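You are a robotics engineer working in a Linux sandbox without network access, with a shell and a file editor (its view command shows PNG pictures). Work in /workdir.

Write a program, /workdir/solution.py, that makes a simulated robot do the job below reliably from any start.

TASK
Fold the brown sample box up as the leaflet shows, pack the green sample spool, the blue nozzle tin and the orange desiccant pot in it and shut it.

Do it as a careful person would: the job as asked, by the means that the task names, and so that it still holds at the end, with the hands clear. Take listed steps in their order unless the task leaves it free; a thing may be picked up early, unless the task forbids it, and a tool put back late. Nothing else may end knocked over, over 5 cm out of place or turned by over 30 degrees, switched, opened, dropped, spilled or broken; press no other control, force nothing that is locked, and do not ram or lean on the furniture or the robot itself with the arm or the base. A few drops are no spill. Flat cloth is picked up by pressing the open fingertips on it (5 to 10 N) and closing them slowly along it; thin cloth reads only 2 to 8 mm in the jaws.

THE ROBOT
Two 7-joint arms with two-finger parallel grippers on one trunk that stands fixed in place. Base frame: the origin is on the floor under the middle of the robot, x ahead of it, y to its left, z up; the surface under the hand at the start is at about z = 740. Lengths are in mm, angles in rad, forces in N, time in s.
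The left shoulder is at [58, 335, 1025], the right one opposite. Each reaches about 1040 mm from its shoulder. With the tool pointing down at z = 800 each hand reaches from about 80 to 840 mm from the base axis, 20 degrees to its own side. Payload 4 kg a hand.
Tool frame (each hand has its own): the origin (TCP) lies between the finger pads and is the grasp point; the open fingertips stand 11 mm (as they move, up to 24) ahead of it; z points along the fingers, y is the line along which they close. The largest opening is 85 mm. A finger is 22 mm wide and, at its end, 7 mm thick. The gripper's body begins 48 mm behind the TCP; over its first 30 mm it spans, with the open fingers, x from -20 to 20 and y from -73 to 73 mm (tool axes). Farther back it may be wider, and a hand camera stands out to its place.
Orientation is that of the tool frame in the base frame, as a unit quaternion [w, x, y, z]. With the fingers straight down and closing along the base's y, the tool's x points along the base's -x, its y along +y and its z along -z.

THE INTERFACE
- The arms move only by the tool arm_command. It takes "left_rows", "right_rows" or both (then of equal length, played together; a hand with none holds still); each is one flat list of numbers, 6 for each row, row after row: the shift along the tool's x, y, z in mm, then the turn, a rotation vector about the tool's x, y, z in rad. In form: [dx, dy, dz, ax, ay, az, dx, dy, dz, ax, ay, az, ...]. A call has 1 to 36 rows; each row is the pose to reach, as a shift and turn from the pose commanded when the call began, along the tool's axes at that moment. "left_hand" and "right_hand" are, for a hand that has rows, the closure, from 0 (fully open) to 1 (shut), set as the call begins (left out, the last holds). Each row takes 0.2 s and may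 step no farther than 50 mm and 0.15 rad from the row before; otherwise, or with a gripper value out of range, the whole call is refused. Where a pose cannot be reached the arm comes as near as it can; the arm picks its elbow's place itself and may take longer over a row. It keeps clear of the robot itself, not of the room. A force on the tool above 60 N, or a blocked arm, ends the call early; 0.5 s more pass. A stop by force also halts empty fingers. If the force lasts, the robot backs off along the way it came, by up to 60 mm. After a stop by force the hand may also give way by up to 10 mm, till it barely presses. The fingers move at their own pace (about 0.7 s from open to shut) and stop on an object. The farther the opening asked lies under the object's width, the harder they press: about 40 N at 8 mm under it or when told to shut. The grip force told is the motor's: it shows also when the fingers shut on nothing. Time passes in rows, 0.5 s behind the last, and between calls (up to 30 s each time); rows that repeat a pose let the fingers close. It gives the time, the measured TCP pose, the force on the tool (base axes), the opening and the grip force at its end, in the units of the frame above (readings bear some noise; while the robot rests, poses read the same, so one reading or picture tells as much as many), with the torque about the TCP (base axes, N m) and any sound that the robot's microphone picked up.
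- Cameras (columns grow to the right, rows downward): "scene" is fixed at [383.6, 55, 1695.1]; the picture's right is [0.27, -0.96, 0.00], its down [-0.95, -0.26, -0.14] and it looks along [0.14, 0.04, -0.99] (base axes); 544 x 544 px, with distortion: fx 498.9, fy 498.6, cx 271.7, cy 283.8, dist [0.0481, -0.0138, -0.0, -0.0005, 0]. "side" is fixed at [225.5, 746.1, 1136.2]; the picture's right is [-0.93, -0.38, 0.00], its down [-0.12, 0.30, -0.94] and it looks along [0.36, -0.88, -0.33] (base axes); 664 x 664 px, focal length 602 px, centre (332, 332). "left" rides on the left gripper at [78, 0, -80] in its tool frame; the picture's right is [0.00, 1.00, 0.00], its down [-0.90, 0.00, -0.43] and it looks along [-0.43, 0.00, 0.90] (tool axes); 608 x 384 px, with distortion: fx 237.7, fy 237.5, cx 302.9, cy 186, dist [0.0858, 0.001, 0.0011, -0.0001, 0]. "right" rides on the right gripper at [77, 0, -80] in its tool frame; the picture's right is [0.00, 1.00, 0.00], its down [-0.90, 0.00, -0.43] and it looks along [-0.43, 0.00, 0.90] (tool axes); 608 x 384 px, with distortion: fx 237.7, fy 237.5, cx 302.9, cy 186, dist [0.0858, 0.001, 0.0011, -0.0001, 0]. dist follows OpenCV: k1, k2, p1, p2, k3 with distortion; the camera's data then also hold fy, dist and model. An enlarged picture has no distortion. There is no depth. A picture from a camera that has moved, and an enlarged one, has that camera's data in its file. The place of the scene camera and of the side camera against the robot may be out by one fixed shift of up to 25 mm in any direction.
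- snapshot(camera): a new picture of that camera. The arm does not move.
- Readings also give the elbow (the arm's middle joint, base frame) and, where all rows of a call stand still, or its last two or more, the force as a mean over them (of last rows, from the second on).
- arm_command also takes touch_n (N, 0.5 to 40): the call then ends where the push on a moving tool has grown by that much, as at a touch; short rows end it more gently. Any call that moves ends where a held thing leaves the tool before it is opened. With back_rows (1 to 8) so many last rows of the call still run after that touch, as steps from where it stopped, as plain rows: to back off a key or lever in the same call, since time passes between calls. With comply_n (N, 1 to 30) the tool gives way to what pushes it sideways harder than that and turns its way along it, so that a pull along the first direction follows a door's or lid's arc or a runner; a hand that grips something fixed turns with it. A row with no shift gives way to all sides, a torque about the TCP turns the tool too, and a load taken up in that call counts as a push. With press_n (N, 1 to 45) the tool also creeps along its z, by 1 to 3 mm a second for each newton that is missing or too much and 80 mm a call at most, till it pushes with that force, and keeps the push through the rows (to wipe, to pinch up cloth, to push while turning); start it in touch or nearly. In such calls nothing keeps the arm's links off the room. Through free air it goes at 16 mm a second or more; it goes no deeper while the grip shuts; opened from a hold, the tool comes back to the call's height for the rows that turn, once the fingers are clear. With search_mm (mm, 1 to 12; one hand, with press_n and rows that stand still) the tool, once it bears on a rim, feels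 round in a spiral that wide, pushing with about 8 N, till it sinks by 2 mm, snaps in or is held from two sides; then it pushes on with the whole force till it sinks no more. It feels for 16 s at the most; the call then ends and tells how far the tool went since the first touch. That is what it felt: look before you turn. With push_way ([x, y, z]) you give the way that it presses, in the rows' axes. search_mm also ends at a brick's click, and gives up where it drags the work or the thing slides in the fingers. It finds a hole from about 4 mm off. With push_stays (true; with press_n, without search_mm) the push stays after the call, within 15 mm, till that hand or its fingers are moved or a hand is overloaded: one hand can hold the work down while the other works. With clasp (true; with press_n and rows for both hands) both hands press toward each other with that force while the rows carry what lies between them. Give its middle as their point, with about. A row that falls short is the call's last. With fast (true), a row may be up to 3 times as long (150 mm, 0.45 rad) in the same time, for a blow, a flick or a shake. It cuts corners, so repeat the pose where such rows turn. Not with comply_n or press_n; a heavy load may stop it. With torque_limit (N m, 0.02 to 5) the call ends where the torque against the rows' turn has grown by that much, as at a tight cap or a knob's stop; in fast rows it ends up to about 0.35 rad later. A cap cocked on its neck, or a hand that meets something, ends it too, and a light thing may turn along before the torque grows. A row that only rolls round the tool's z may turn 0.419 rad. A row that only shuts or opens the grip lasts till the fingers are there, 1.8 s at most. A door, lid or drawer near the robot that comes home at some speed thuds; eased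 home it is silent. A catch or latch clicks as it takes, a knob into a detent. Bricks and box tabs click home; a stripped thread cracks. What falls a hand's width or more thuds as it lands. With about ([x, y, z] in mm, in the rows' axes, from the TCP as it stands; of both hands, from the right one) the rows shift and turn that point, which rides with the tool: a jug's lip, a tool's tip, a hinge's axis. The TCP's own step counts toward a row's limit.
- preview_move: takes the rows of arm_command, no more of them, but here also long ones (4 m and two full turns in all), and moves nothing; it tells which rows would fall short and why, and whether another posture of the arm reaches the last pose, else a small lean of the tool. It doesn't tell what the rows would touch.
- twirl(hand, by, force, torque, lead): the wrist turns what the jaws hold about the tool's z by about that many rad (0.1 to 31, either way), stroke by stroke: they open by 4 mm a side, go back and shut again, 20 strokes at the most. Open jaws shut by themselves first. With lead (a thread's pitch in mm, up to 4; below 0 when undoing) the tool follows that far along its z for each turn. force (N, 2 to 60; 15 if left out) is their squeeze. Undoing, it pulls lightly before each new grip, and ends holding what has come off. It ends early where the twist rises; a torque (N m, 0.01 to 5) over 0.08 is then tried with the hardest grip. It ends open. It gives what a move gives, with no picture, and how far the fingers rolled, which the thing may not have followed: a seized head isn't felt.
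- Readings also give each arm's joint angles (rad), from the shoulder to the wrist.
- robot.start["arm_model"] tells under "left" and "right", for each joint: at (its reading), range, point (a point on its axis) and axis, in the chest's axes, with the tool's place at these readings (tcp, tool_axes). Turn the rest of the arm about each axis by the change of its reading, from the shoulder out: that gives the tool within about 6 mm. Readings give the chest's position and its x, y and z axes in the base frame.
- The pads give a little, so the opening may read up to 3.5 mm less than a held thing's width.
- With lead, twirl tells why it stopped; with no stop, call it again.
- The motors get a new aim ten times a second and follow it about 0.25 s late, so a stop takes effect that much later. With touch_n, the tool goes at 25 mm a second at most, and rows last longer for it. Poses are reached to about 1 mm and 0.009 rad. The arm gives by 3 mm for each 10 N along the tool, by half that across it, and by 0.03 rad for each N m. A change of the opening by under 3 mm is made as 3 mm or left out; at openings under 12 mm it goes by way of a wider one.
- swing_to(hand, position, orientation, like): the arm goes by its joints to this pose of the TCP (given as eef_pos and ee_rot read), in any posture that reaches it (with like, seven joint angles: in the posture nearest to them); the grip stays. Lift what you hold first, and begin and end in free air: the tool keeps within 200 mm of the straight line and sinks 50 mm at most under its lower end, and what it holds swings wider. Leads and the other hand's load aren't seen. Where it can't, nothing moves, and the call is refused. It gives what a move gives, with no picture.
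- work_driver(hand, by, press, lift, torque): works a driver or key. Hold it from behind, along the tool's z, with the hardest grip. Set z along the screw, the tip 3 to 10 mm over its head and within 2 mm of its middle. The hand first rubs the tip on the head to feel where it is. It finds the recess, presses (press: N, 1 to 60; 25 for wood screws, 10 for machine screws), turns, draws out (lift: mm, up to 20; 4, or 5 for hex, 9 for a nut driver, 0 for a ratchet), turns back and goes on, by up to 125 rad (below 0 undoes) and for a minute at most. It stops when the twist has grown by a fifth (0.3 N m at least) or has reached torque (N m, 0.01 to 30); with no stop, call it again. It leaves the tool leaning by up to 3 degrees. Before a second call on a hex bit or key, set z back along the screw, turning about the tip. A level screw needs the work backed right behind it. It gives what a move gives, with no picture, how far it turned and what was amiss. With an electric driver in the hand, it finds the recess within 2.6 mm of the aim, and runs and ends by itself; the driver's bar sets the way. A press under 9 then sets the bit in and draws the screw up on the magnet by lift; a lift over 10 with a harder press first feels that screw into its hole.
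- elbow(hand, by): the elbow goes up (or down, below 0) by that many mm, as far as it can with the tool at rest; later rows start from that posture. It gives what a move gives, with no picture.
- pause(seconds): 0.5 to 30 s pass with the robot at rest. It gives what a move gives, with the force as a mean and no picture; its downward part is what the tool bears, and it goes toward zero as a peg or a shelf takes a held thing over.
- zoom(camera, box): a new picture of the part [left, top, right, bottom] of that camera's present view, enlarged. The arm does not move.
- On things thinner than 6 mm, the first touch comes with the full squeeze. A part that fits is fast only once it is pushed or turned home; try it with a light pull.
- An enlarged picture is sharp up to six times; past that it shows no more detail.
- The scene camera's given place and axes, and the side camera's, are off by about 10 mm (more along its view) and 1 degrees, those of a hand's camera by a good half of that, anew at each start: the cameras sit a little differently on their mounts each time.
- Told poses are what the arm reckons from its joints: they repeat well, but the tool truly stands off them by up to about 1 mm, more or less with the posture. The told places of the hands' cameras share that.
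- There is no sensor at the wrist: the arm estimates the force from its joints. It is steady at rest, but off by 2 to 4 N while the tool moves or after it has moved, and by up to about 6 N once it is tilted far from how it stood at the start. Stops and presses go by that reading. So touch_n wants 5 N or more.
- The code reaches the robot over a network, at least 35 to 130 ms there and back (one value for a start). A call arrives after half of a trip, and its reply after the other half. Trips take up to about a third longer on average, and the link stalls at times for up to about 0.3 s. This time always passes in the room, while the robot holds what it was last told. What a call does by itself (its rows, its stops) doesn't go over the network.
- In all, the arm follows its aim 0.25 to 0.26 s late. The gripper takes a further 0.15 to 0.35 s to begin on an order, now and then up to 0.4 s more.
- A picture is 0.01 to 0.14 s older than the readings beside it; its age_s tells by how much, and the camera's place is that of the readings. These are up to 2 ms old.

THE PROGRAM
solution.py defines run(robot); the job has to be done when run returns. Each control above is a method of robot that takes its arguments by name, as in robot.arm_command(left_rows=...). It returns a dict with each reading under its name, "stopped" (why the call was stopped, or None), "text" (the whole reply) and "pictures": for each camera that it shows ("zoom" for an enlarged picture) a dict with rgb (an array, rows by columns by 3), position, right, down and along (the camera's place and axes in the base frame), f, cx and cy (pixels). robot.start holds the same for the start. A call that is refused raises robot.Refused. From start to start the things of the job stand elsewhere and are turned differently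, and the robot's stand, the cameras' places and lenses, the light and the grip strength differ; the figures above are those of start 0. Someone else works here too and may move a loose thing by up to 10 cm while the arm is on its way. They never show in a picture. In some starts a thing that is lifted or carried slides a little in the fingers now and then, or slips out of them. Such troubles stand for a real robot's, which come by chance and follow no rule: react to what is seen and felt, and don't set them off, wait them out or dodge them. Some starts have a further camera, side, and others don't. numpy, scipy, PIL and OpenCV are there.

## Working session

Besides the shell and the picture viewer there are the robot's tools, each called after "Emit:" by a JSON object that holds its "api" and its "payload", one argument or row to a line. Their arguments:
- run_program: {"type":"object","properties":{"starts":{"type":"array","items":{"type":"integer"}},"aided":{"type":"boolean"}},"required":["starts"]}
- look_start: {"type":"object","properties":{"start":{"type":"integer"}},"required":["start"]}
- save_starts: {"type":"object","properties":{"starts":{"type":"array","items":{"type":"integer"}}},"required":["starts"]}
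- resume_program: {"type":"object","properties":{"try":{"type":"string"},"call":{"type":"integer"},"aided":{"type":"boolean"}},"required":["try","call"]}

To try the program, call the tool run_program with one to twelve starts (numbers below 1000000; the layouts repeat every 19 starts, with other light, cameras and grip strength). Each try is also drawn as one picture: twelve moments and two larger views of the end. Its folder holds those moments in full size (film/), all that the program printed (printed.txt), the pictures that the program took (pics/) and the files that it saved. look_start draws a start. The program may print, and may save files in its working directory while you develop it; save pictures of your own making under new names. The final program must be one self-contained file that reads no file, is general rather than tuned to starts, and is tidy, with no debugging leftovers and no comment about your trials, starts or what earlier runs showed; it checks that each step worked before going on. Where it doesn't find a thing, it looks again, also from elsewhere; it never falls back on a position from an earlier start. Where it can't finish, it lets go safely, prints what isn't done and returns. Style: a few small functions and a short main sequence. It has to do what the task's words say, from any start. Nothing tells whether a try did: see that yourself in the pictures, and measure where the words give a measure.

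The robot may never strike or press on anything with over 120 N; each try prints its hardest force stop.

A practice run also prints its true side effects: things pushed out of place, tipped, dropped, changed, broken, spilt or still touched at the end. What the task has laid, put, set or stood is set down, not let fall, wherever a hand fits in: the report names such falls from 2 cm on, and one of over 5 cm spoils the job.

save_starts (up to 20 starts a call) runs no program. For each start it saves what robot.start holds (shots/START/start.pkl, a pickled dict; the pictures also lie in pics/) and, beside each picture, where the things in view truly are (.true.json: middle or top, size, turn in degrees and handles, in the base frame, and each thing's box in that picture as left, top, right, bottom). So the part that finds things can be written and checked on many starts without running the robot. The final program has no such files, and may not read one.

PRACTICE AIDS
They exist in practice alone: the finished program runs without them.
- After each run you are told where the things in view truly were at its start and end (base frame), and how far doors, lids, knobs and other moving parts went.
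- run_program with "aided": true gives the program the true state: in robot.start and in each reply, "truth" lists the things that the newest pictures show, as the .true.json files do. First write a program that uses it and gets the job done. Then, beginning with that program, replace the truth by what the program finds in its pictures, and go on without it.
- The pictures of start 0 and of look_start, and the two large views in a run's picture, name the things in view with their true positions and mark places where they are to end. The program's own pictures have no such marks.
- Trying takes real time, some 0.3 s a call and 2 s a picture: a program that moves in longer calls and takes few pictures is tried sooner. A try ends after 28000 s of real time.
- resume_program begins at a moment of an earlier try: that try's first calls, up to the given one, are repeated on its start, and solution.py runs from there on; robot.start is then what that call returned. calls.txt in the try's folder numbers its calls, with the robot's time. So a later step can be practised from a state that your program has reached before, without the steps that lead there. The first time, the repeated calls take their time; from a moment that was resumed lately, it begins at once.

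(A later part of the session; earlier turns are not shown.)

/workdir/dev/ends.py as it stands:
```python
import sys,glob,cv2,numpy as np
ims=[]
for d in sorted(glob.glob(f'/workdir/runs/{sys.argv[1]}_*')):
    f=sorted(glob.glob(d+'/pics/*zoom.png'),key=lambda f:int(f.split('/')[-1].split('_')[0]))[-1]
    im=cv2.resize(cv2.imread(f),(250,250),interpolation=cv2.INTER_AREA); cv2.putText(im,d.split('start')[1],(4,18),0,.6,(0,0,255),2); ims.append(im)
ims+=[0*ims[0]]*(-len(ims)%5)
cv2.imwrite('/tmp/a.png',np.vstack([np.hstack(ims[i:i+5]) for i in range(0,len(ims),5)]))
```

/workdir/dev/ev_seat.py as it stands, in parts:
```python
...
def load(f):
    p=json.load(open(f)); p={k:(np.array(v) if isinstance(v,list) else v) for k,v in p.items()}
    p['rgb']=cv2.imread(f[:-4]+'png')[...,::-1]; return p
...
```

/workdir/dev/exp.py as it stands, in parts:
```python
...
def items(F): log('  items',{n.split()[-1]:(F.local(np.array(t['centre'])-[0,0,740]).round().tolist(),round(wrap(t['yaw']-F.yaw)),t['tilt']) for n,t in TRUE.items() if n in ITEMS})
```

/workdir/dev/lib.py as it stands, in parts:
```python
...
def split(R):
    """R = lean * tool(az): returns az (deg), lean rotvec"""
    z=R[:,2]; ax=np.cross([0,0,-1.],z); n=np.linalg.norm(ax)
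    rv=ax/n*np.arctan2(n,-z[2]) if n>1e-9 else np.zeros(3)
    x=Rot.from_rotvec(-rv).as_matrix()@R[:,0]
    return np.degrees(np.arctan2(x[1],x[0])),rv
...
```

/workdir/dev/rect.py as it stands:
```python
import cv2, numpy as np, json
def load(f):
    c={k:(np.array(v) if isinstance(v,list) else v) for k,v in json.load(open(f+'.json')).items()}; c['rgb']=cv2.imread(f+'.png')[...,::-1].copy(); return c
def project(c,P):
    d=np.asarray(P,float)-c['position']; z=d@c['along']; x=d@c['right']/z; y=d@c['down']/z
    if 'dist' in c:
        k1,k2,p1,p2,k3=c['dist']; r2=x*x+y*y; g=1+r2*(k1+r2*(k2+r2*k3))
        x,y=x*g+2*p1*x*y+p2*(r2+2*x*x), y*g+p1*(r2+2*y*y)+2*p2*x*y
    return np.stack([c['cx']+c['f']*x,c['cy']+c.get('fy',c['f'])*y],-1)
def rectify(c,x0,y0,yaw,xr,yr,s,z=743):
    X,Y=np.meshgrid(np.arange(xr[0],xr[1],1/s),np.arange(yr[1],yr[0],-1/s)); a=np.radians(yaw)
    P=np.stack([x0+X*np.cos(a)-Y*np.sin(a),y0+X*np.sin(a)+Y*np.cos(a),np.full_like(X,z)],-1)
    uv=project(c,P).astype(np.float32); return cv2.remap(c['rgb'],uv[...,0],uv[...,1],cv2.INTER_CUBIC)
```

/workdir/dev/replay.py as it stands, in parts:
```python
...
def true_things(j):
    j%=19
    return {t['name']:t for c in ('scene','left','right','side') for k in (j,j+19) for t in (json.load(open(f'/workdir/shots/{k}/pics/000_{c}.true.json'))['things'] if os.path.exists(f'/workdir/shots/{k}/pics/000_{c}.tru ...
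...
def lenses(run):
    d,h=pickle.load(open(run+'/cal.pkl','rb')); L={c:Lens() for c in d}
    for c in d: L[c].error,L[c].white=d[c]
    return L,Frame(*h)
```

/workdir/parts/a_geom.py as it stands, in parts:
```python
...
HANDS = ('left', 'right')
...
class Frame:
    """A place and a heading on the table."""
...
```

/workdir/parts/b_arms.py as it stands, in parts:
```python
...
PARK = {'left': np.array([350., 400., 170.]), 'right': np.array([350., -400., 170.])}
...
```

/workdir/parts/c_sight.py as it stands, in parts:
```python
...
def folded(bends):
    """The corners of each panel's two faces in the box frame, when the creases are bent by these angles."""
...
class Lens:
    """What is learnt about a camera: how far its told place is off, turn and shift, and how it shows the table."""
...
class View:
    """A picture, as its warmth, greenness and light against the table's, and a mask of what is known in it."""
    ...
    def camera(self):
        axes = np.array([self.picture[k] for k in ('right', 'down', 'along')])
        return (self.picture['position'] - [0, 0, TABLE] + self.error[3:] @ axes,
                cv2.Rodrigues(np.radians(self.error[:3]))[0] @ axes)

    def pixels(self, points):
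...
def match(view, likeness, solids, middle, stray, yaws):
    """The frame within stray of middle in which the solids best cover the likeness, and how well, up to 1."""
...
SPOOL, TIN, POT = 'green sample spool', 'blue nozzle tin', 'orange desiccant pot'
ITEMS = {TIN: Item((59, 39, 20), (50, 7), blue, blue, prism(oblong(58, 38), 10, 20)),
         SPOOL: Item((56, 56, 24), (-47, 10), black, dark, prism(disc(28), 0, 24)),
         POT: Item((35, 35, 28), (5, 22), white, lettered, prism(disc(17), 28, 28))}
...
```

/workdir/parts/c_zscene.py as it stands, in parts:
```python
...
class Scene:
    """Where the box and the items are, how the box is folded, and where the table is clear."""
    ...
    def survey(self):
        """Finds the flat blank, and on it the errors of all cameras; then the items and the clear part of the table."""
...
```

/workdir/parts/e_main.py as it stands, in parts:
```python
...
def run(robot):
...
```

```bash
cd /workdir && cat parts/e_main.py && cat dev/off.py dev/looks.py dev/load.py && ls shots | wc -l && ls shots/1000 shots/1000/pics && cat shots/1000/pics/000_scene.true.json
```

```text
# ---------------------------------------------------------------- moving things

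class Solo:
    """A step for one hand.  Making it plans it."""
    bends = {}

    def __init__(self, scene, options, but=None):
        self.scene, self.arms = scene, scene.arms
        plan = next(filter(scene.allows, ranked(options, scene.obstacles(but))[:30]), None)
        if not plan:
            raise Trouble('no hand can get there')
        self.cost, self.hand, self.choice, self.path = plan[:4]

    def end(self):
        self.arms.park(self.hand)


def grasp(frame, width, tall, heading, lean):
    """The pose of jaws that hold an item, so wide and so tall, that stands in this frame."""
    up = 5 + FINGER * abs(sin(lean)) - drawback(width)
    aside = (up - tall / 2) * np.tan(np.radians(lean))
    return frame.pose([*aside * unit(heading), up], heading, lean * unit(heading))


def walls(box):
    """Small balls that cover the tray's walls."""
    corners = [(44, 69), (91.5, 66), (91.5, -66), (-91.5, -66), (-91.5, 66), (-44, 69)]
    rim = refine(np.pad(corners, [(0, 0), (0, 4)]), 8)[:, :3]
    return [[*box.world(point + [0, 0, z]), 3] for point in rim for z in (10, 25, 40)]


LOW, HIGH = 49, 64      # lifts of an item: beside the walls, and over them with room for it to slide in the fingers


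def carry_ways(scene, name, width):
    """Ways to carry an item that is held by this width: what speaks against each, its lift and its points in the box.

    The best leads round the tray and in at its open back, for what falls on a wall tips over.
    An oblong item that can only be had by its sides is set down behind the tray, to be taken anew.
    """
    size, place = ITEMS[name][:2]
    x, y, _ = scene.box.local(scene.items[name].origin)
    if width != size[0]:
        return [(40, HIGH, [(0, 115)])]
    if scene.packed(name):
        return [(0, LOW, [place])]
    gate, corner = np.clip(place[0], -8, 8), [(np.copysign(135, x), 115)] * int(y < 100)
    return [(7, HIGH, [place]), (0, LOW, corner + [(gate, 115), (gate, 25), place])]


class Pack(Solo):
    """Picks an item up and sets it down at its place in the tray."""

    def __init__(self, scene, name, steady):
        self.name, self.item, self.steady, size = name, scene.items[name], steady, ITEMS[name].size
        self.slack = 12 if scene.packed(name) else 22
        obstacles, options = np.array(scene.balls(set(scene.items) - {name}) + walls(scene.box)), []
        for heading, lean in itertools.product(range(0, 360, 15 if size[0] == size[1] else 90), (0, -12, 12, -24, 24)):
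            width = size[heading % 180 == 0]
            pick = grasp(self.item, width, size[2], heading, lean)
            balls = arm_balls('left', np.array([pick, raised(pick, 30)]), width + self.slack)
            room = gap(balls, obstacles[:, :3], obstacles[:, 3])
            if room <= -4:
                continue
            for (cost, lift, points), turn in itertools.product(carry_ways(scene, name, width), (0, 180)):
                put = grasp(scene.box.part(*points[-1], turn - heading), width, size[2], heading, lean)
                put[2:4] = put[2] + 3, pick[3] + wrap(put[3] - pick[3])
                carry = np.linspace(raised(pick, pick[2] + lift), raised(put, pick[2] + lift), len(points) + 1)
                carry[1:-1, :2] = scene.box.world(np.pad(points, [(0, 0), (0, 1)]))[:-1, :2]
                options.append((cost + abs(put[3] - pick[3]) / 90 + max(0, 8 - room) * 2, width, [pick, *carry, put]))
        super().__init__(scene, options, name)
        self.width = self.choice

    def begin(self):
        """Hovers over the item and makes sure of it with the hand's camera; steady, it has been seen there twice."""
        self.arms.enter(self.hand, self.path[0], self.width + self.slack)
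        self.arms.move({self.hand: [self.path[1]] * 2})
        item = find_item(self.scene.view(self.hand), ITEMS[self.name], ITEMS[self.name].near, self.item.origin, 14)
        if item and np.linalg.norm(item.origin - self.item.origin) < 11:
            self.path[:2, :3] += (item.origin - self.item.origin) / 2
        elif not self.steady:
            raise Trouble(f'the {self.name} has been moved')

    def holds(self):
        return abs(self.arms.opening(self.hand) - self.width + 1) < 4

    def work(self):
        pick, up, *way, put = self.path
        self.scene.stowed.discard(self.name)
        self.arms.move({self.hand: [up, pick]})
        self.arms.grip(self.hand, self.width - 6)
        if not self.holds():
            raise Trouble(f'the {self.name} is not in the fingers')
        self.arms.move({self.hand: [up, *way]}, step=30, carrying=True)
        self.scene.confirm()
        self.arms.move({self.hand: [raised(put, put[2] + 8), put]}, step=30, carrying=True)
        if self.width == ITEMS[self.name].size[0]:
            self.scene.stowed.add(self.name)

    def end(self):
        """Lets go; an item that is still up in the fingers goes back to where it stood first."""
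        pick, up, *_, put = self.path
        aim = self.arms.aim[self.hand]
        if aim[2] > put[2] + 4 and self.holds():
            with contextlib.suppress(Trouble):
                self.arms.move({self.hand: [raised(aim, up[2]), up, pick]}, step=30)
        self.arms.grip(self.hand, max(self.width + 12, self.arms.opening(self.hand)))
        super().end()

    def done(self):
        return self.scene.placed(self.name)


class Slide(Solo):
    """Slides the box through these frames: the tray by its front wall, the flat blank under the fingertips."""

    def __init__(self, scene, frames):
        self.goal, self.tray = frames[-1], scene.bends.get('inner wall', 0) > 70
        if self.tray:
            options = [(0., None, [frame.pose([0, -65.6, 15], heading) for frame in frames]) for heading in (0, 180)]
        else:
            options = holder_options(scene.box, [[scene.box.local(frame.world([0, 35, FLOOR])) for frame in frames]])
        super().__init__(scene, options)

    def begin(self):
        self.arms.enter(self.hand, self.path[0], 30 * self.tray)
        self.arms.move({self.hand: [raised(self.path[0], 60)]})
        self.scene.confirm()

    def work(self):
        self.arms.move({self.hand: [raised(self.path[0], 12), self.path[0]]})
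        self.arms.grip(self.hand, 0)
        self.scene.box = self.goal
        path = [pressing(self.hand, pose, [0, 0, 0 if self.tray else -15]) for pose in self.path]
        self.arms.move({self.hand: path + [self.path[-1]]}, step=20, carrying=True)

    def end(self):
        self.arms.grip(self.hand, 30 * self.tray)
        super().end()

    def done(self):
        return self.scene.box.near(self.goal, 30)


class Seat(Solo):
    """Presses the front of the tucked lid down until it lies level."""
    level = False

    def __init__(self, scene):
        super().__init__(scene, holder_options(scene.box, [(0, -30, BACK + 3)]))

    def begin(self):
        self.arms.enter(self.hand, self.path[0])
        self.scene.confirm(20)

    def work(self):
        self.arms.move({self.hand: [pressing(self.hand, self.path[0], [0, 0, -3])] * 3}, step=15)
        self.level = self.arms.pose(self.hand)[2] < self.path[0][2] + 3

    def done(self):
        return self.level and not self.scene.in_sight


def route(box, x, y, yaw):
    """Frames that lead from the box's to this one, turning about the middle of the open box."""
    start, goal = box.part(0, 100, 0), Frame(x, y, box.yaw + wrap(yaw - box.yaw)).part(0, 100, 0)
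    way = np.linspace([*start.origin[:2], start.yaw], [*goal.origin[:2], goal.yaw], 16)
    return [Frame(*values).part(0, -100, 0) for values in way]


def blank_routes(scene):
    """Ways to drag the blank a little, each with what speaks against it."""
    for shift in itertools.product(range(-180, 61, 20), range(-120, 121, 30)):
        x, y = scene.box.origin[:2] + shift
        if x > scene.top[0, 0] + 95:
            cost = 10 * any(shift) + np.hypot(*shift) / 12 + np.hypot(x - 480, y) / 15
            yield cost, route(scene.box, x, y, scene.box.yaw)


def tray_routes(scene):
    """Ways to turn the tray so that its lid lies to the left, where both hands reach all of it."""
    front, back = scene.top[:, 0]
    for x, y, yaw in itertools.product(front + np.arange(80, 300, 25), range(-140, 61, 25), (-12, 0)):
        overhangs = x < front + 100
        yield np.hypot(x - min(490, back - 270), y + 30) / 10 + 10 * overhangs, route(scene.box, x, y, yaw)


def make_room(scene, steps, routes):
    """Slides the box, if that helps, to where these steps are easiest."""
    trial, rated = copy.copy(scene), []
    trial.arms = None
    for cost, frames in sorted(routes(scene), key=lambda option: option[0]):
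        if len(rated) < 4 and scene.passable(frames):
            trial.box = frames[-1]
            trial.items = {name: frame for name, frame in scene.items.items() if not scene.packed(name)}
            try:
                cost += Slide(scene, frames).cost / 2 + sum(kind(trial, *details).cost for kind, *details in steps)
                rated.append((cost, frames))
            except Trouble:
                pass
    if not rated:
        raise Trouble('there is no place where the hands can do that')
    frames = min(rated, key=lambda option: option[0])[1]
    if not frames[-1].near(scene.box, 1):
        attempt(scene, Slide(scene, frames))


# ---------------------------------------------------------------- the job

TRAY = [(Side, 'left'), (Side, 'right'), (Ears, 'left'), (Ears, 'right'), (Front,), (Lock,)]
LID = [(Wing, 'left'), (Wing, 'right'), (Flap,), (Back,), (Shut,), (Seat,)]


def attempt(scene, step):
    """Does a step, clears the hands and looks whether it has worked."""
    try:
        step.begin()
        step.work()
    except Trouble as trouble:
        print(f'{type(step).__name__}: {trouble}')
    with contextlib.suppress(Trouble):
        step.end()
    scene.arms.park(*HANDS)
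    scene.look(step.bends)
    if step.done():
        scene.bends.update(step.bends)
        return True


def work_through(scene, steps, routes):
    """Does these steps in their order, with the box where there is room for them."""
    make_room(scene, steps, routes)
    for index, (kind, *details) in enumerate(steps):
        for _ in range(4):
            try:
                step = kind(scene, *details)
            except Trouble:
                make_room(scene, steps[index:], routes)
                continue
            if attempt(scene, step):
                break
        else:
            raise Trouble(f'the step "{" ".join([*details, kind.__name__.lower()])}" keeps failing')


def pack(scene, name):
    """Packs an item; if it comes to lie off its place, it is set right as far as the fingers fit in."""
    seen = []
    try:
        while not scene.placed(name):
            if len(seen) == 6:
                raise Trouble(f'the {name} does not get to its place')
            seen.append(scene.items.get(name) or scene.search(name))
            attempt(scene, Pack(scene, name, any(seen[-1].near(frame, 4) for frame in seen[:-1])))
    except Trouble:
        if not scene.packed(name):
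            raise


def shortfall(scene):
    """What is not done."""
    done = {'folding the tray': scene.bends.get('inner wall', 0) > 78,
            **{f'packing the {name}': scene.packed(name) for name in ITEMS},
            'shutting the lid': scene.bends.get('lid', 0) > 78}
    return ', '.join(part for part in done if not done[part]) or 'pressing the lid home'


def run(robot):
    arms = Arms(robot)
    scene = Scene(arms)
    try:
        arms.park(*HANDS)
        scene.survey()
        work_through(scene, TRAY, blank_routes)
        for name in (SPOOL, TIN, POT):
            pack(scene, name)
        work_through(scene, LID, tray_routes)
        print('The box is folded, packed and shut.')
    except (Trouble, robot.Refused) as trouble:
        with contextlib.suppress(Trouble):
            arms.park(*HANDS)
        print(f'Stopped, as {trouble}. Not done: {shortfall(scene)}.')
from replay import *
CLOTH={}
def layout(j):
    T=true_things(j); S=Scene(None); b=T['brown sample box']; S.box=Frame(*b['centre'][:2],b['yaw'])
    S.items={n:Frame(*T[n]['centre'][:2],T[n]['yaw']) for n in ITEMS}
    S.top=np.array(TOPS[j%19],float).reshape(2,2); return S
def measure(j):
    out=[]
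    for k in (j,j+19):
        s=pickle.load(open(f'/workdir/shots/{k}/start.pkl','rb')); T=true_things(j); L=Lens(); v=View(s['pictures']['scene'],L)
        b=T['brown sample box']; H=Frame(*b['centre'][:2],b['yaw'])
        F,_=match(v,brown,list(folded({}).values()),H.origin,50,H.yaw+np.arange(-2,3)); L.error[3:]=v.camera()[1]@(H.origin-F.origin)
        out.append(v)
    return out
TOPS=[(f,r,b,r+588) for f,r,b in [(310,-260,805),(310,-260,802),(408,-210,902),(408,-260,927),(458,-310,952),(358,-310,855),(258,-210,758),(408,-310,935),(310,-360,805),(258,-160,712),(258,-260,760),(358,-260,860),(408,-210,895),(358,-160,864),(358,-260,850),(408,-260,875),(258,-260,743),(408,-160,925),(358,-210,840)]]
def costs(S,steps):
    o=[]
    for k,*a in steps:
        try: t=k(S,*a); o.append(f'{t.hand[0]}{t.cost:.0f}')
        except Trouble as e: o.append('X'+str(e)[3])
    return o
from exp import *
import glob
def unpack(p): return {**p,'rgb':cv2.imdecode(p['rgb'],1)}
def loadlook(f):
    d=pickle.load(open(f,'rb')); a=d['after']; L=Lens(); L.error,L.white=a['lenses']['scene']
    return d,View(unpack(d['wide']),L),View(unpack(d['close']),L)
import glob
for _f in sorted(glob.glob('/workdir/parts/*.py')): exec(compile(open(_f).read(),_f,'exec'))
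np.set_printoptions(precision=1,suppress=True,linewidth=200)
178
shots/1000:
pics
start.pkl

shots/1000/pics:
000_left.json
000_left.png
000_left.true.json
000_right.json
000_right.png
000_right.true.json
000_scene.json
000_scene.png
000_scene.true.json
000_side.json
000_side.png
000_side.true.json
{"time_s": 0.0, "things": [{"name": "brown sample box", "centre": [520.0, 80.0, 741.0], "size": [183.0, 138.0, 3.0], "yaw": -94.0, "tilt": 0, "foot_top_z": [740.0, 743.0], "box": [245, 280, 353, 388]}, {"name": "green sample spool", "centre": [473.0, 338.0, 752.0], "size": [56.0, 55.0, 24.0], "yaw": -23.0, "tilt": 0, "foot_top_z": [740.0, 764.0], "box": [183, 252, 211, 279]}, {"name": "brown sample box inside", "top": [521.0, 80.0, 743.0], "size": [156.0, 101.0], "yaw": -94.0}, {"name": "blue nozzle tin", "centre": [523.0, -150.0, 750.0], "size": [59.0, 39.0, 20.0], "yaw": -20.0, "tilt": 0, "foot_top_z": [740.0, 760.0], "box": [368, 394, 403, 424]}, {"name": "orange desiccant pot", "centre": [645.0, -144.0, 754.0], "size": [35.0, 35.0, 28.0], "yaw": -12.0, "tilt": 0, "foot_top_z": [740.0, 768.0], "box": [412, 353, 433, 370]}, {"name": "brown sample box left front ear", "centre": [437.0, 198.0, 741.0], "handles": [[417.0, 191.0, 741.0]], "moves": "turns", "axis": [0.07, 1.0, 0.0], "pivot": [462.0, 197.0, 741.0], "now": -0.0, "shut_open": [90.0, 0.0], "box": [219, 308, 245, 337]}, {"name": "brown sample box left side", "centre": [528.0, 192.0, 741.0], "moves": "turns", "axis": [1.0, -0.07, 0.0], "pivot": [526.0, 171.0, 741.0], "now": 0.0, "shut_open": [90.0, 0.0], "box": [234, 267, 292, 321]}, {"name": "brown sample box right side", "centre": [511.0, -32.0, 741.0], "moves": "turns", "axis": [-1.0, 0.07, 0.0], "pivot": [513.0, -11.0, 741.0], "now": 0.0, "shut_open": [90.0, 0.0],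 "box": [306, 343, 366, 402]}, {"name": "brown sample box right back ear", "centre": [600.0, -38.0, 741.0], "handles": [[618.0, -35.0, 741.0]], "moves": "turns", "axis": [-0.07, -1.0, 0.0], "pivot": [577.0, -37.0, 741.0], "now": 0.0, "shut_open": [90.0, 0.0], "box": [354, 329, 379, 357]}, {"name": "brown sample box right front ear", "centre": [420.0, -25.0, 741.0], "handles": [[401.0, -20.0, 741.0]], "moves": "turns", "axis": [0.07, 1.0, 0.0], "pivot": [446.0, -28.0, 741.0], "now": -0.0, "shut_open": [90.0, 0.0], "box": [287, 388, 319, 415]}, {"name": "brown sample box left back ear", "centre": [617.0, 185.0, 741.0], "handles": [[633.0, 175.0, 741.0]], "moves": "turns", "axis": [-0.07, -1.0, 0.0], "pivot": [593.0, 187.0, 741.0], "now": 0.0, "shut_open": [90.0, 0.0], "box": [280, 257, 307, 280]}, {"name": "brown sample box front wall", "centre": [430.0, 86.0, 741.0], "moves": "turns", "axis": [0.07, 1.0, 0.0], "pivot": [451.0, 85.0, 741.0], "now": -0.0, "shut_open": [90.0, 0.0], "box": [229, 322, 305, 402]}, {"name": "brown sample box wall top", "centre": [406.0, 88.0, 741.0], "moves": "turns", "axis": [0.07, 1.0, 0.0], "pivot": [410.0, 88.0, 741.0], "now": -0.0, "shut_open": [90.0, 0.0], "box": [229, 337, 289, 402]}, {"name": "brown sample box inner wall", "centre": [383.0, 90.0, 741.0], "handles": [[371.0, 91.0, 741.0]], "moves": "turns", "axis": [0.07, 1.0, 0.0], "pivot": [403.0, 88.0, 741.0], "now": -0.0, "shut_open": [90.0, 0.0], "box": [215, 338, 287, 415]}, {"name": "brown sample box right lid wing", "centre": [688.0, -35.0, 741.0], "handles": [[697.0, -46.0, 741.0]], "moves": "turns", "axis": [-1.0, 0.07, 0.0], "pivot": [687.0, -20.0, 741.0], "now": 0.0, "shut_open": [90.0, 0.0], "box": [368, 290, 413, 329]}, {"name": "brown sample box back wall", "centre": [609.0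, 73.0, 741.0], "moves": "turns", "axis": [-0.07, -1.0, 0.0], "pivot": [589.0, 75.0, 741.0], "now": -0.0, "shut_open": [90.0, 0.0], "box": [293, 268, 368, 342]}]}
```

```bash
cd /workdir && python3 dev/ends.py 125; nproc
```

```text
2
```

View /tmp/a.png

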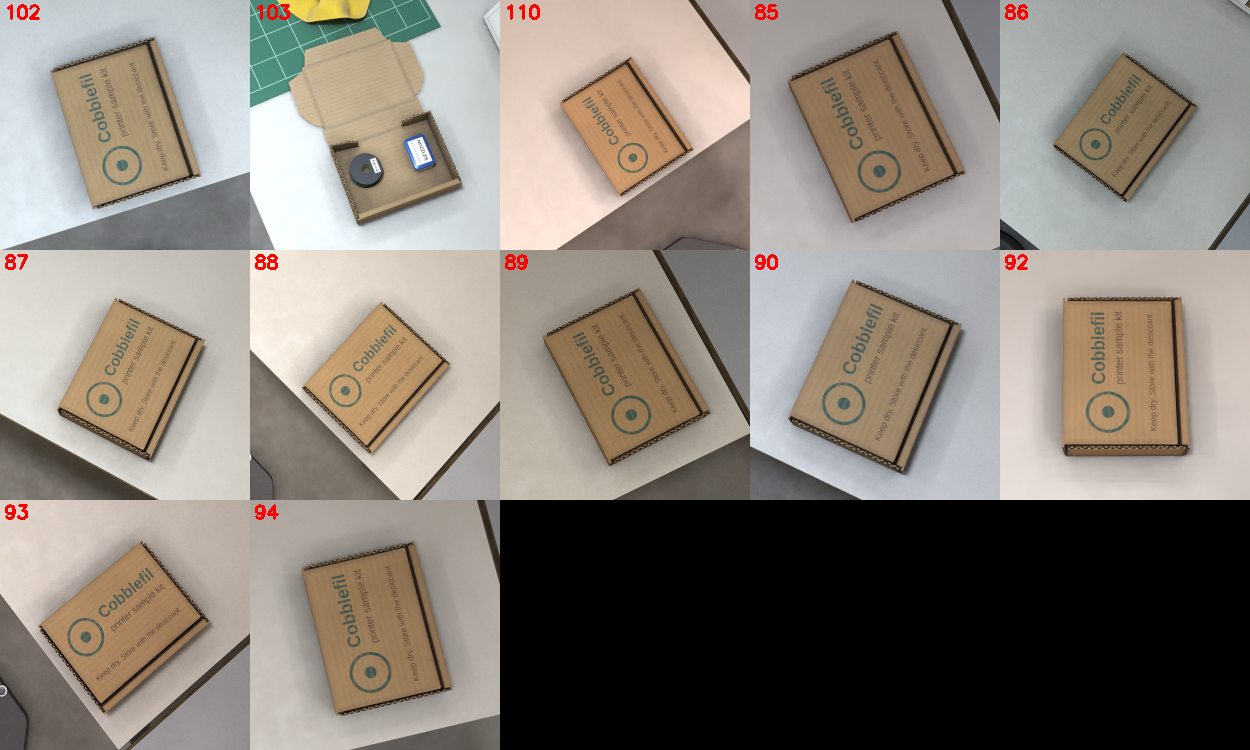

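```bash
cd /workdir && cat dev/replay.py | head -40; cat dev/ends.py; cat dev/strip.py
```

```text
from exp import *
import rect,glob,json,os,time
def true_things(j):
    j%=19
    return {t['name']:t for c in ('scene','left','right','side') for k in (j,j+19) for t in (json.load(open(f'/workdir/shots/{k}/pics/000_{c}.true.json'))['things'] if os.path.exists(f'/workdir/shots/{k}/pics/000_{c}.true.json') else [])}
def pics(run): return [(f[:-4].split('_')[-1],rect.load(f[:-4])) for f in sorted(glob.glob(run+'/pics/*.png')) if not os.path.basename(f).startswith('000')]
def diff(F,t): return np.r_[F.origin[:2]-t['centre'][:2],wrap(F.yaw-t['yaw'])]
def calibrated(run):
    L={c:Lens() for c in ('scene',*HANDS)}; L['zoom']=L['scene']
    P=pics(run)[:8]; P=P[:2]+[p for p in P[2:] if p[0] in HANDS]
    V=[View(p,L[c]) for c,p in P]
    sol=[(c,1) for c in folded({}).values()]
    F,sc=match(V[0],V[0].card(),sol,np.array([520,0.]),300,range(-180,180,4),6)
    F,n0=fit_box([V[1]],F,{})
    G,s2=match(V[3],V[3].card(),sol,F.origin,60,F.yaw+np.arange(-3,4),4)
    L['scene'].error[3:]=V[0].camera()[1]@(G.origin-F.origin)
    H,n=fit_box(V[1:],G,{},[L[c].error for c in ('scene',*HANDS)])
    return L,V,H
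def lenses(run):
    d,h=pickle.load(open(run+'/cal.pkl','rb')); L={c:Lens() for c in d}
    for c in d: L[c].error,L[c].white=d[c]
    return L,Frame(*h)
import sys,glob,cv2,numpy as np
ims=[]
for d in sorted(glob.glob(f'/workdir/runs/{sys.argv[1]}_*')):
    f=sorted(glob.glob(d+'/pics/*zoom.png'),key=lambda f:int(f.split('/')[-1].split('_')[0]))[-1]
    im=cv2.resize(cv2.imread(f),(250,250),interpolation=cv2.INTER_AREA); cv2.putText(im,d.split('start')[1],(4,18),0,.6,(0,0,255),2); ims.append(im)
ims+=[0*ims[0]]*(-len(ims)%5)
cv2.imwrite('/tmp/a.png',np.vstack([np.hstack(ims[i:i+5]) for i in range(0,len(ims),5)]))
import sys
from PIL import Image, ImageDraw
run,size,cols=sys.argv[1],int(sys.argv[2]),int(sys.argv[3]); names=sys.argv[4:]
o=Image.new('RGB',(size*cols,size*-(-len(names)//cols)))
for i,n in enumerate(names):
    m=Image.open(f'/workdir/runs/{run}/pics/{n}.png').convert('RGB'); m=m.resize((size,size*m.height//m.width)); ImageDraw.Draw(m).text((4,4),n,fill='red')
    o.paste(m,(size*(i%cols),size*(i//cols)))
o.save('/tmp/a.png')
```

```bash
cd /workdir && cat > dev/ev_far.py <<'EOF'
from looks import *
import json,sys,os,off
def cases():
    for k in sorted(int(d) for d in os.listdir('/workdir/shots')):
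        s=pickle.load(open(f'/workdir/shots/{k}/start.pkl','rb'))
        T=off.true_things(k); L=Lens(); v=View(s['pictures']['scene'],L)
        seen={t['name'] for t in json.load(open(f'/workdir/shots/{k}/pics/000_scene.true.json'))['things']}
        b=T['brown sample box']; H=Frame(*b['centre'][:2],b['yaw'])
        F,sc=match(v,brown,list(folded({}).values()),H.origin,50,H.yaw+np.arange(-2,3)); L.error[3:]=v.camera()[1]@(H.origin-F.origin)
        yield k,s['pictures']['scene'],(L.error,L.white),T,np.array(off.TOPS[k%19],float).reshape(2,2),seen,sc
if not os.path.exists('/tmp/cases2.pkl'): pickle.dump(list(cases()),open('/tmp/cases2.pkl','wb'))
CASES=pickle.load(open('/tmp/cases2.pkl','rb'))
def view_of(c):
    L=Lens(); L.error,L.white=c[2]; return View(c[1],L)
if __name__=='__main__':
    print('box score low',sorted((round(c[6],2),c[0]) for c in CASES)[:10])
    print('white',np.percentile([np.exp(c[2][1][2])-6 for c in CASES],[0,5,25,50,75,90,95,100]))
    rows={n:[] for n in ITEMS}
    for c in CASES:
        k,_,_,T,top,seen,_=c; v=view_of(c)
        for n,item in ITEMS.items():
            if n not in seen: continue
            p=np.r_[T[n]['centre'][:2],0]
            f,sc=match(v,item.far,[item.shape],p,16,T[n]['yaw']+np.arange(-3,4,3) if 'tin' in n else [0])
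            rows[n].append((round(sc,2),k,round(np.linalg.norm(f.origin-p)),round(np.exp(c[2][1][2])-6)))
    for n,r in rows.items():
        print(n,len(r),np.median([x[0] for x in r]),sorted(r)[:22])
EOF
cd dev && time python3 ev_far.py
```

```text
box score low [(0.49, 1039), (0.6, 1053), (0.64, 27), (0.64, 1096), (0.64, 1110), (0.65, 1122), (0.65, 1127), (0.68, 1060), (0.7, 1073), (0.71, 1045)]
white [142.3 155.1 167.1 174.9 184.9 193.4 200.2 222.6]
blue nozzle tin 178 0.92 [(0.0, 1091, 23, 176), (0.0, 1110, 23, 184), (0.01, 1008, 21, 176), (0.13, 1015, 16, 187), (0.15, 1010, 2, 185), (0.18, 33, 8, 200), (0.32, 1082, 7, 187), (0.33, 1122, 12, 160), (0.38, 20, 3, 185), (0.41, 1097, 4, 175), (0.43, 1021, 7, 195), (0.44, 1102, 12, 212), (0.45, 1022, 3, 180), (0.49, 1116, 6, 171), (0.54, 1019, 2, 178), (0.55, 26, 4, 147), (0.55, 1114, 6, 179), (0.59, 1040, 6, 155), (0.64, 1038, 6, 155), (0.65, 1070, 8, 187), (0.66, 103, 0, 186), (0.66, 1039, 16, 175)]
green sample spool 178 0.79 [(0.0, 1076, 20, 186), (0.22, 1112, 17, 170), (0.26, 1007, 13, 189), (0.28, 1019, 16, 178), (0.29, 1064, 15, 178), (0.32, 1097, 18, 175), (0.33, 1121, 15, 175), (0.34, 1107, 16, 171), (0.34, 1118, 21, 174), (0.35, 14, 4, 172), (0.38, 35, 23, 176), (0.38, 1010, 10, 185), (0.38, 1026, 11, 192), (0.4, 20, 8, 185), (0.4, 1012, 11, 175), (0.41, 1061, 15, 190), (0.43, 7, 4, 173), (0.43, 1083, 23, 162), (0.43, 1116, 11, 171), (0.44, 1114, 10, 179), (0.45, 33, 6, 200), (0.45, 1126, 6, 159)]
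orange desiccant pot 178 0.87 [(0.34, 1056, 3, 186), (0.37, 1060, 7, 171), (0.44, 1137, 21, 197), (0.48, 1130, 3, 177), (0.57, 1080, 4, 174), (0.6, 1018, 2, 164), (0.67, 30, 2, 152), (0.7, 1132, 0, 194), (0.72, 1063, 2, 190), (0.72, 1114, 4, 179), (0.73, 1095, 7, 207), (0.74, 11, 2, 178), (0.74, 1014, 6, 183), (0.76, 1022, 3, 180), (0.76, 1129, 10, 166), (0.77, 1065, 2, 165), (0.77, 1071, 4, 170), (0.77, 1073, 2, 223), (0.77, 1094, 2, 182), (0.77, 1120, 8, 174), (0.77, 1128, 8, 175), (0.78, 16, 2, 165)]
real	0m11.494s
user	0m10.380s
sys	0m1.045s
```

```bash
cd /workdir/dev && cat > ev_crops.py <<'EOF'
from ev_far import *
name=[n for n in ITEMS if sys.argv[1] in n][0]; item=ITEMS[name]; rows=[]
for c in CASES:
    k,p,_,T,top,seen,_=c; v=view_of(c); q=np.r_[T[name]['centre'][:2],0]
    f,sc=match(v,item.far,[item.shape],q,16,T[name]['yaw']+np.arange(-3,4,3) if 'tin' in name else [0])
    u=v.pixels(q+[0,0,20]); im=cv2.getRectSubPix(np.ascontiguousarray(p['rgb']),(56,56),tuple(map(float,u)))
    im=cv2.resize(im[...,::-1],(140,140),interpolation=cv2.INTER_CUBIC); cv2.putText(im,f'{k} {sc:.2f}',(2,14),0,.5,(0,0,255),1)
    rows.append((sc-(k==103),im))
rows.sort(key=lambda r:r[0]); ims=[r[1] for r in rows[:27]]
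cv2.imwrite('/tmp/a.png',np.vstack([np.hstack(ims[i:i+9]) for i in range(0,27,9)]))
EOF
python3 ev_crops.py pot
```

```text
(no output)
```

View /tmp/a.png

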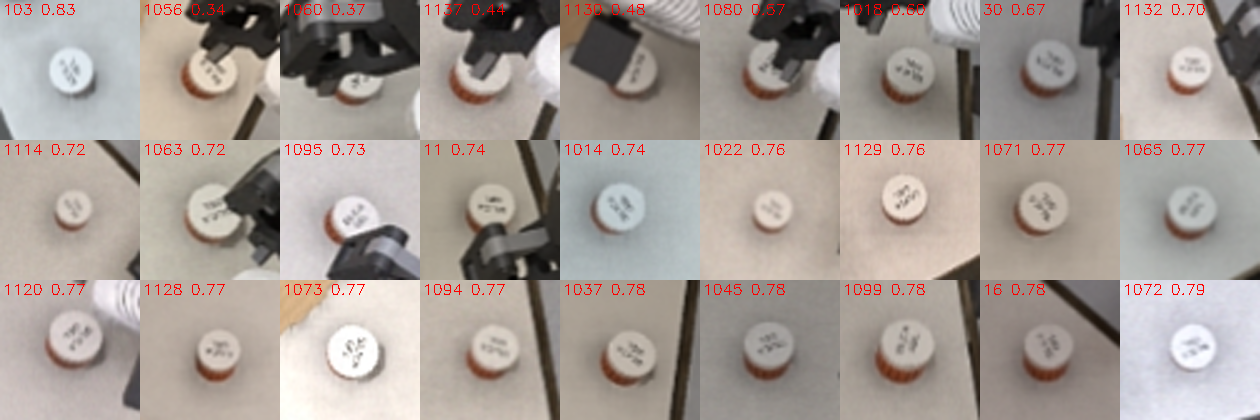

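```bash
cd /workdir/dev && ls ../runs/125_start103/pics | grep png | head -20; cat ev_seat.py | head -20; cat ev_search.py; cat ev_regress.py | head -50; grep -n "TABLE\b" ../parts/a_geom.py
```

```text
000_left.png
000_right.png
000_scene.png
000_side.png
004_scene.png
005_zoom.png
007_left.png
010_left.png
014_left.png
018_right.png
020_right.png
024_right.png
026_scene.png
027_zoom.png
040_scene.png
047_scene.png
048_zoom.png
053_scene.png
075_scene.png
076_zoom.png
import sys; sys.path.insert(0,'/workdir')
from solution import *
import glob, json
from multiprocessing import Pool
def load(f):
    p=json.load(open(f)); p={k:(np.array(v) if isinstance(v,list) else v) for k,v in p.items()}
    p['rgb']=cv2.imread(f[:-4]+'png')[...,::-1]; return p
B={n:90 for n in PANELS if n!='floor' and 'tab' not in n}
def ev(run):
    fs=sorted(glob.glob(run+'/pics/*_scene.json')); L=Lens(); View(load(fs[1]),L)
    last,conf=View(load(fs[-1]),L),View(load(fs[-2]),L)
    panels=folded(B).values()
    box,s=match(last,brown,panels,np.array([450.,-30,0]),200,np.arange(-24,13,4)); r=[s]
    for sh in ([0,0,0],[30,30,0],[-60,0,0],[0,90,0]):
        o=box.origin+sh
        r+=[match(conf,brown,panels,o,4,[box.yaw])[1],match(conf,brown,panels,o,130,box.yaw+np.arange(-12,13,4))[1]]
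    return run.split('/')[-1],r
if __name__=='__main__':
    for f,r in Pool(8).map(ev,sorted(glob.glob('/workdir/runs/11[45]_*'))): print(f,np.round(r,2).tolist())
from replay import *
import json
def pic(f):
    d=json.load(open(f[:-4]+'.json')); d={k:(np.array(v) if isinstance(v,list) else v) for k,v in d.items()}; d['rgb']=cv2.imread(f)[...,::-1]; return d
L=pickle.load(open('/workdir/runs/109_start39/look157.pkl','rb')); a=L['after']; T=L['true']
top=a['top']+[[-10,-10],[0,120]]; mid=Frame(*top.mean(0),0); size=np.ptp(top,axis=0)
for f in ['207_left.png','209_left.png','212_left.png','215_right.png','218_right.png','221_right.png']:
    ln=Lens(); ln.error,ln.white=a['lenses'][f[4:-4]]
    for kind in ('far','near'):
        v=View(pic('/workdir/runs/112_start39/pics/'+f),ln); v.known[225:,:215]=v.known[225:,390:]=1
        v.known=np.maximum(v.known,1-v.cover(mid,[prism(oblong(*size),0,0)])); o=[]
        for n,it in ITEMS.items():
            fr,s=match(v,getattr(it,kind),[it.shape],mid.origin,size.max()/2,range(0,180,12) if n==TIN else [0])
            e=np.linalg.norm(fr.origin[:2]-T[n]['centre'][:2]); o.append(f'{n[-4:]} {s:.2f} e{e:.0f}')
            if s>.55: v.known=np.maximum(v.known,v.cover(fr,bulk(it)))
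        print(f,kind,*o,sep=' | ')
    S=Scene(None); S.box=Frame(*a['box']); S.bends=a['bends']; v=View(pic('/workdir/runs/112_start39/pics/'+f),ln); v.known[225:,:215]=v.known[225:,390:]=1
    fr,s=S.sighting(v,130,24); print('   box',round(s,2),S.box.local(fr.origin),S.box.local(fit_box([v],fr,S.bends).origin))
from relook import *
from multiprocessing import Pool
cv2.setNumThreads(1)
def one(f):
    S,d=scene_of(f); S.look(d['aims']); a=d['after']; o=[]
    if abs(vec(S.box)-a['box']).max()>0.6: o.append(('box',vec(S.box)-a['box']))
    if any(abs(S.bends.get(k,0)-v)>1 for k,v in a['bends'].items()): o.append('bends')
    for n in ITEMS:
        if n in S.stowed and n not in S.in_sight: continue
        if (n in S.items)!=(n in a['items']): o.append((n,n in S.items))
        elif n in S.items and np.linalg.norm(vec(S.items[n])[:2]-a['items'][n][:2])>3.1: o.append((n,vec(S.items[n])-a['items'][n],vec(S.items[n])[:2]-d['true'][n]['centre'][:2]))
    return f,o
if __name__=='__main__':
    fs=sorted(glob.glob('/workdir/runs/10[389]_*/look*.pkl'))
    with Pool(8) as p:
        for f,o in p.imap(one,fs):
            if o: print(f[14:],o)
    print(len(fs))
24:TABLE = 740.
```

```bash
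cd /workdir/dev && cat > resurvey.py <<'EOF'
"""Replays Scene.survey on the recorded pictures of a run."""
import sys; sys.path.insert(0,'/workdir/dev')
from load import *
import json
def pic(f):
    p=json.load(open(f[:-3]+'json')); p={k:(np.array(v) if isinstance(v,list) else v) for k,v in p.items()}
    p['rgb']=cv2.imread(f)[...,::-1]; return p
def files(run): return [f for f in sorted(glob.glob(f'/workdir/runs/{run}/pics/*.png'),key=lambda f:int(f.split('/')[-1].split('_')[0])) if '/000_' not in f]
class Fake(Scene):
    def __init__(s,run):
        super().__init__(type('A',(),{})()); s.fs=files(run); s.log=[]
        s.arms.aim={h:np.array(PARK[h],float) for h in HANDS}; s.arms.opening=lambda h:85
    def view(s,camera):
        f=s.fs.pop(0); assert camera in f or 'zoom' in f,(camera,f); v=View(pic(f),s.lenses[camera]); s.log.append(v); return v
    def close_up(s,wide): return s.view('scene')
    def hand_views(s,hand,target): return [s.view(hand) for _ in range(3)]
if __name__=='__main__':
    S=Fake(sys.argv[1]); S.survey()
    print(S.box.origin,S.box.yaw,S.top,{n:f.origin for n,f in S.items.items()},[l.error for l in S.lenses.values()])
    import off; T=off.true_things(int(sys.argv[1].split('start')[1])); print({n:T[n]['centre'] for n in ITEMS},off.TOPS[int(sys.argv[1].split('start')[1])%19])
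    for v in (S.log[0],S.log[8]):
        q=np.r_[T[POT]['centre'][:2],0]; u=v.pixels(q+[0,0,28]).astype(int); print('known',v.known[u[1],u[0]],'tones',v.tones[u[1]-7,u[0]]*100,v.tones[u[1]-25,u[0]]*100)
        k=v.known; v.known=0*k; print(match(v,white,[ITEMS[POT].shape],q,16,[0])[1]); v.known=k
    v=S.log[8]; cv2.imwrite('/tmp/a.png',np.hstack([S.log[0].picture['rgb'][...,::-1],(v.picture['rgb'][...,::-1]*(1-.5*v.known[...,None])).astype(np.uint8)]))
EOF
python3 resurvey.py 125_start103
```

```text
Traceback (most recent call last):
  File "/workdir/dev/resurvey.py", line 18, in <module>
    S=Fake(sys.argv[1]); S.survey()
                         ~~~~~~~~^^
  File "/workdir/parts/c_zscene.py", line 68, in survey
    wide = self.overview()
  File "/workdir/parts/c_zscene.py", line 39, in overview
    for ball, radius in zip(arm_balls(hand, pose[None], self.arms.opening(hand))[0], HAND[:, 3])]
                            ~~~~~~~~~^^^^^^^^^^^^^^^^^^^^^^^^^^^^^^^^^^^^^^^^^^^
  File "/workdir/parts/b_arms.py", line 36, in arm_balls
    out = outreach(hand, poses)
  File "/workdir/parts/b_arms.py", line 19, in outreach
    return poses[..., :3] - WRIST * tool_axes(poses)[..., 2] - SHOULDER[hand]
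                                    ~~~~~~~~~^^^^^^^
  File "/workdir/parts/a_geom.py", line 64, in tool_axes
    heading, lean_x, lean_y = np.radians(np.asarray(poses, float)[..., 3:]).T
    ^^^^^^^^^^^^^^^^^^^^^^^
ValueError: not enough values to unpack (expected 3, got 0)
```

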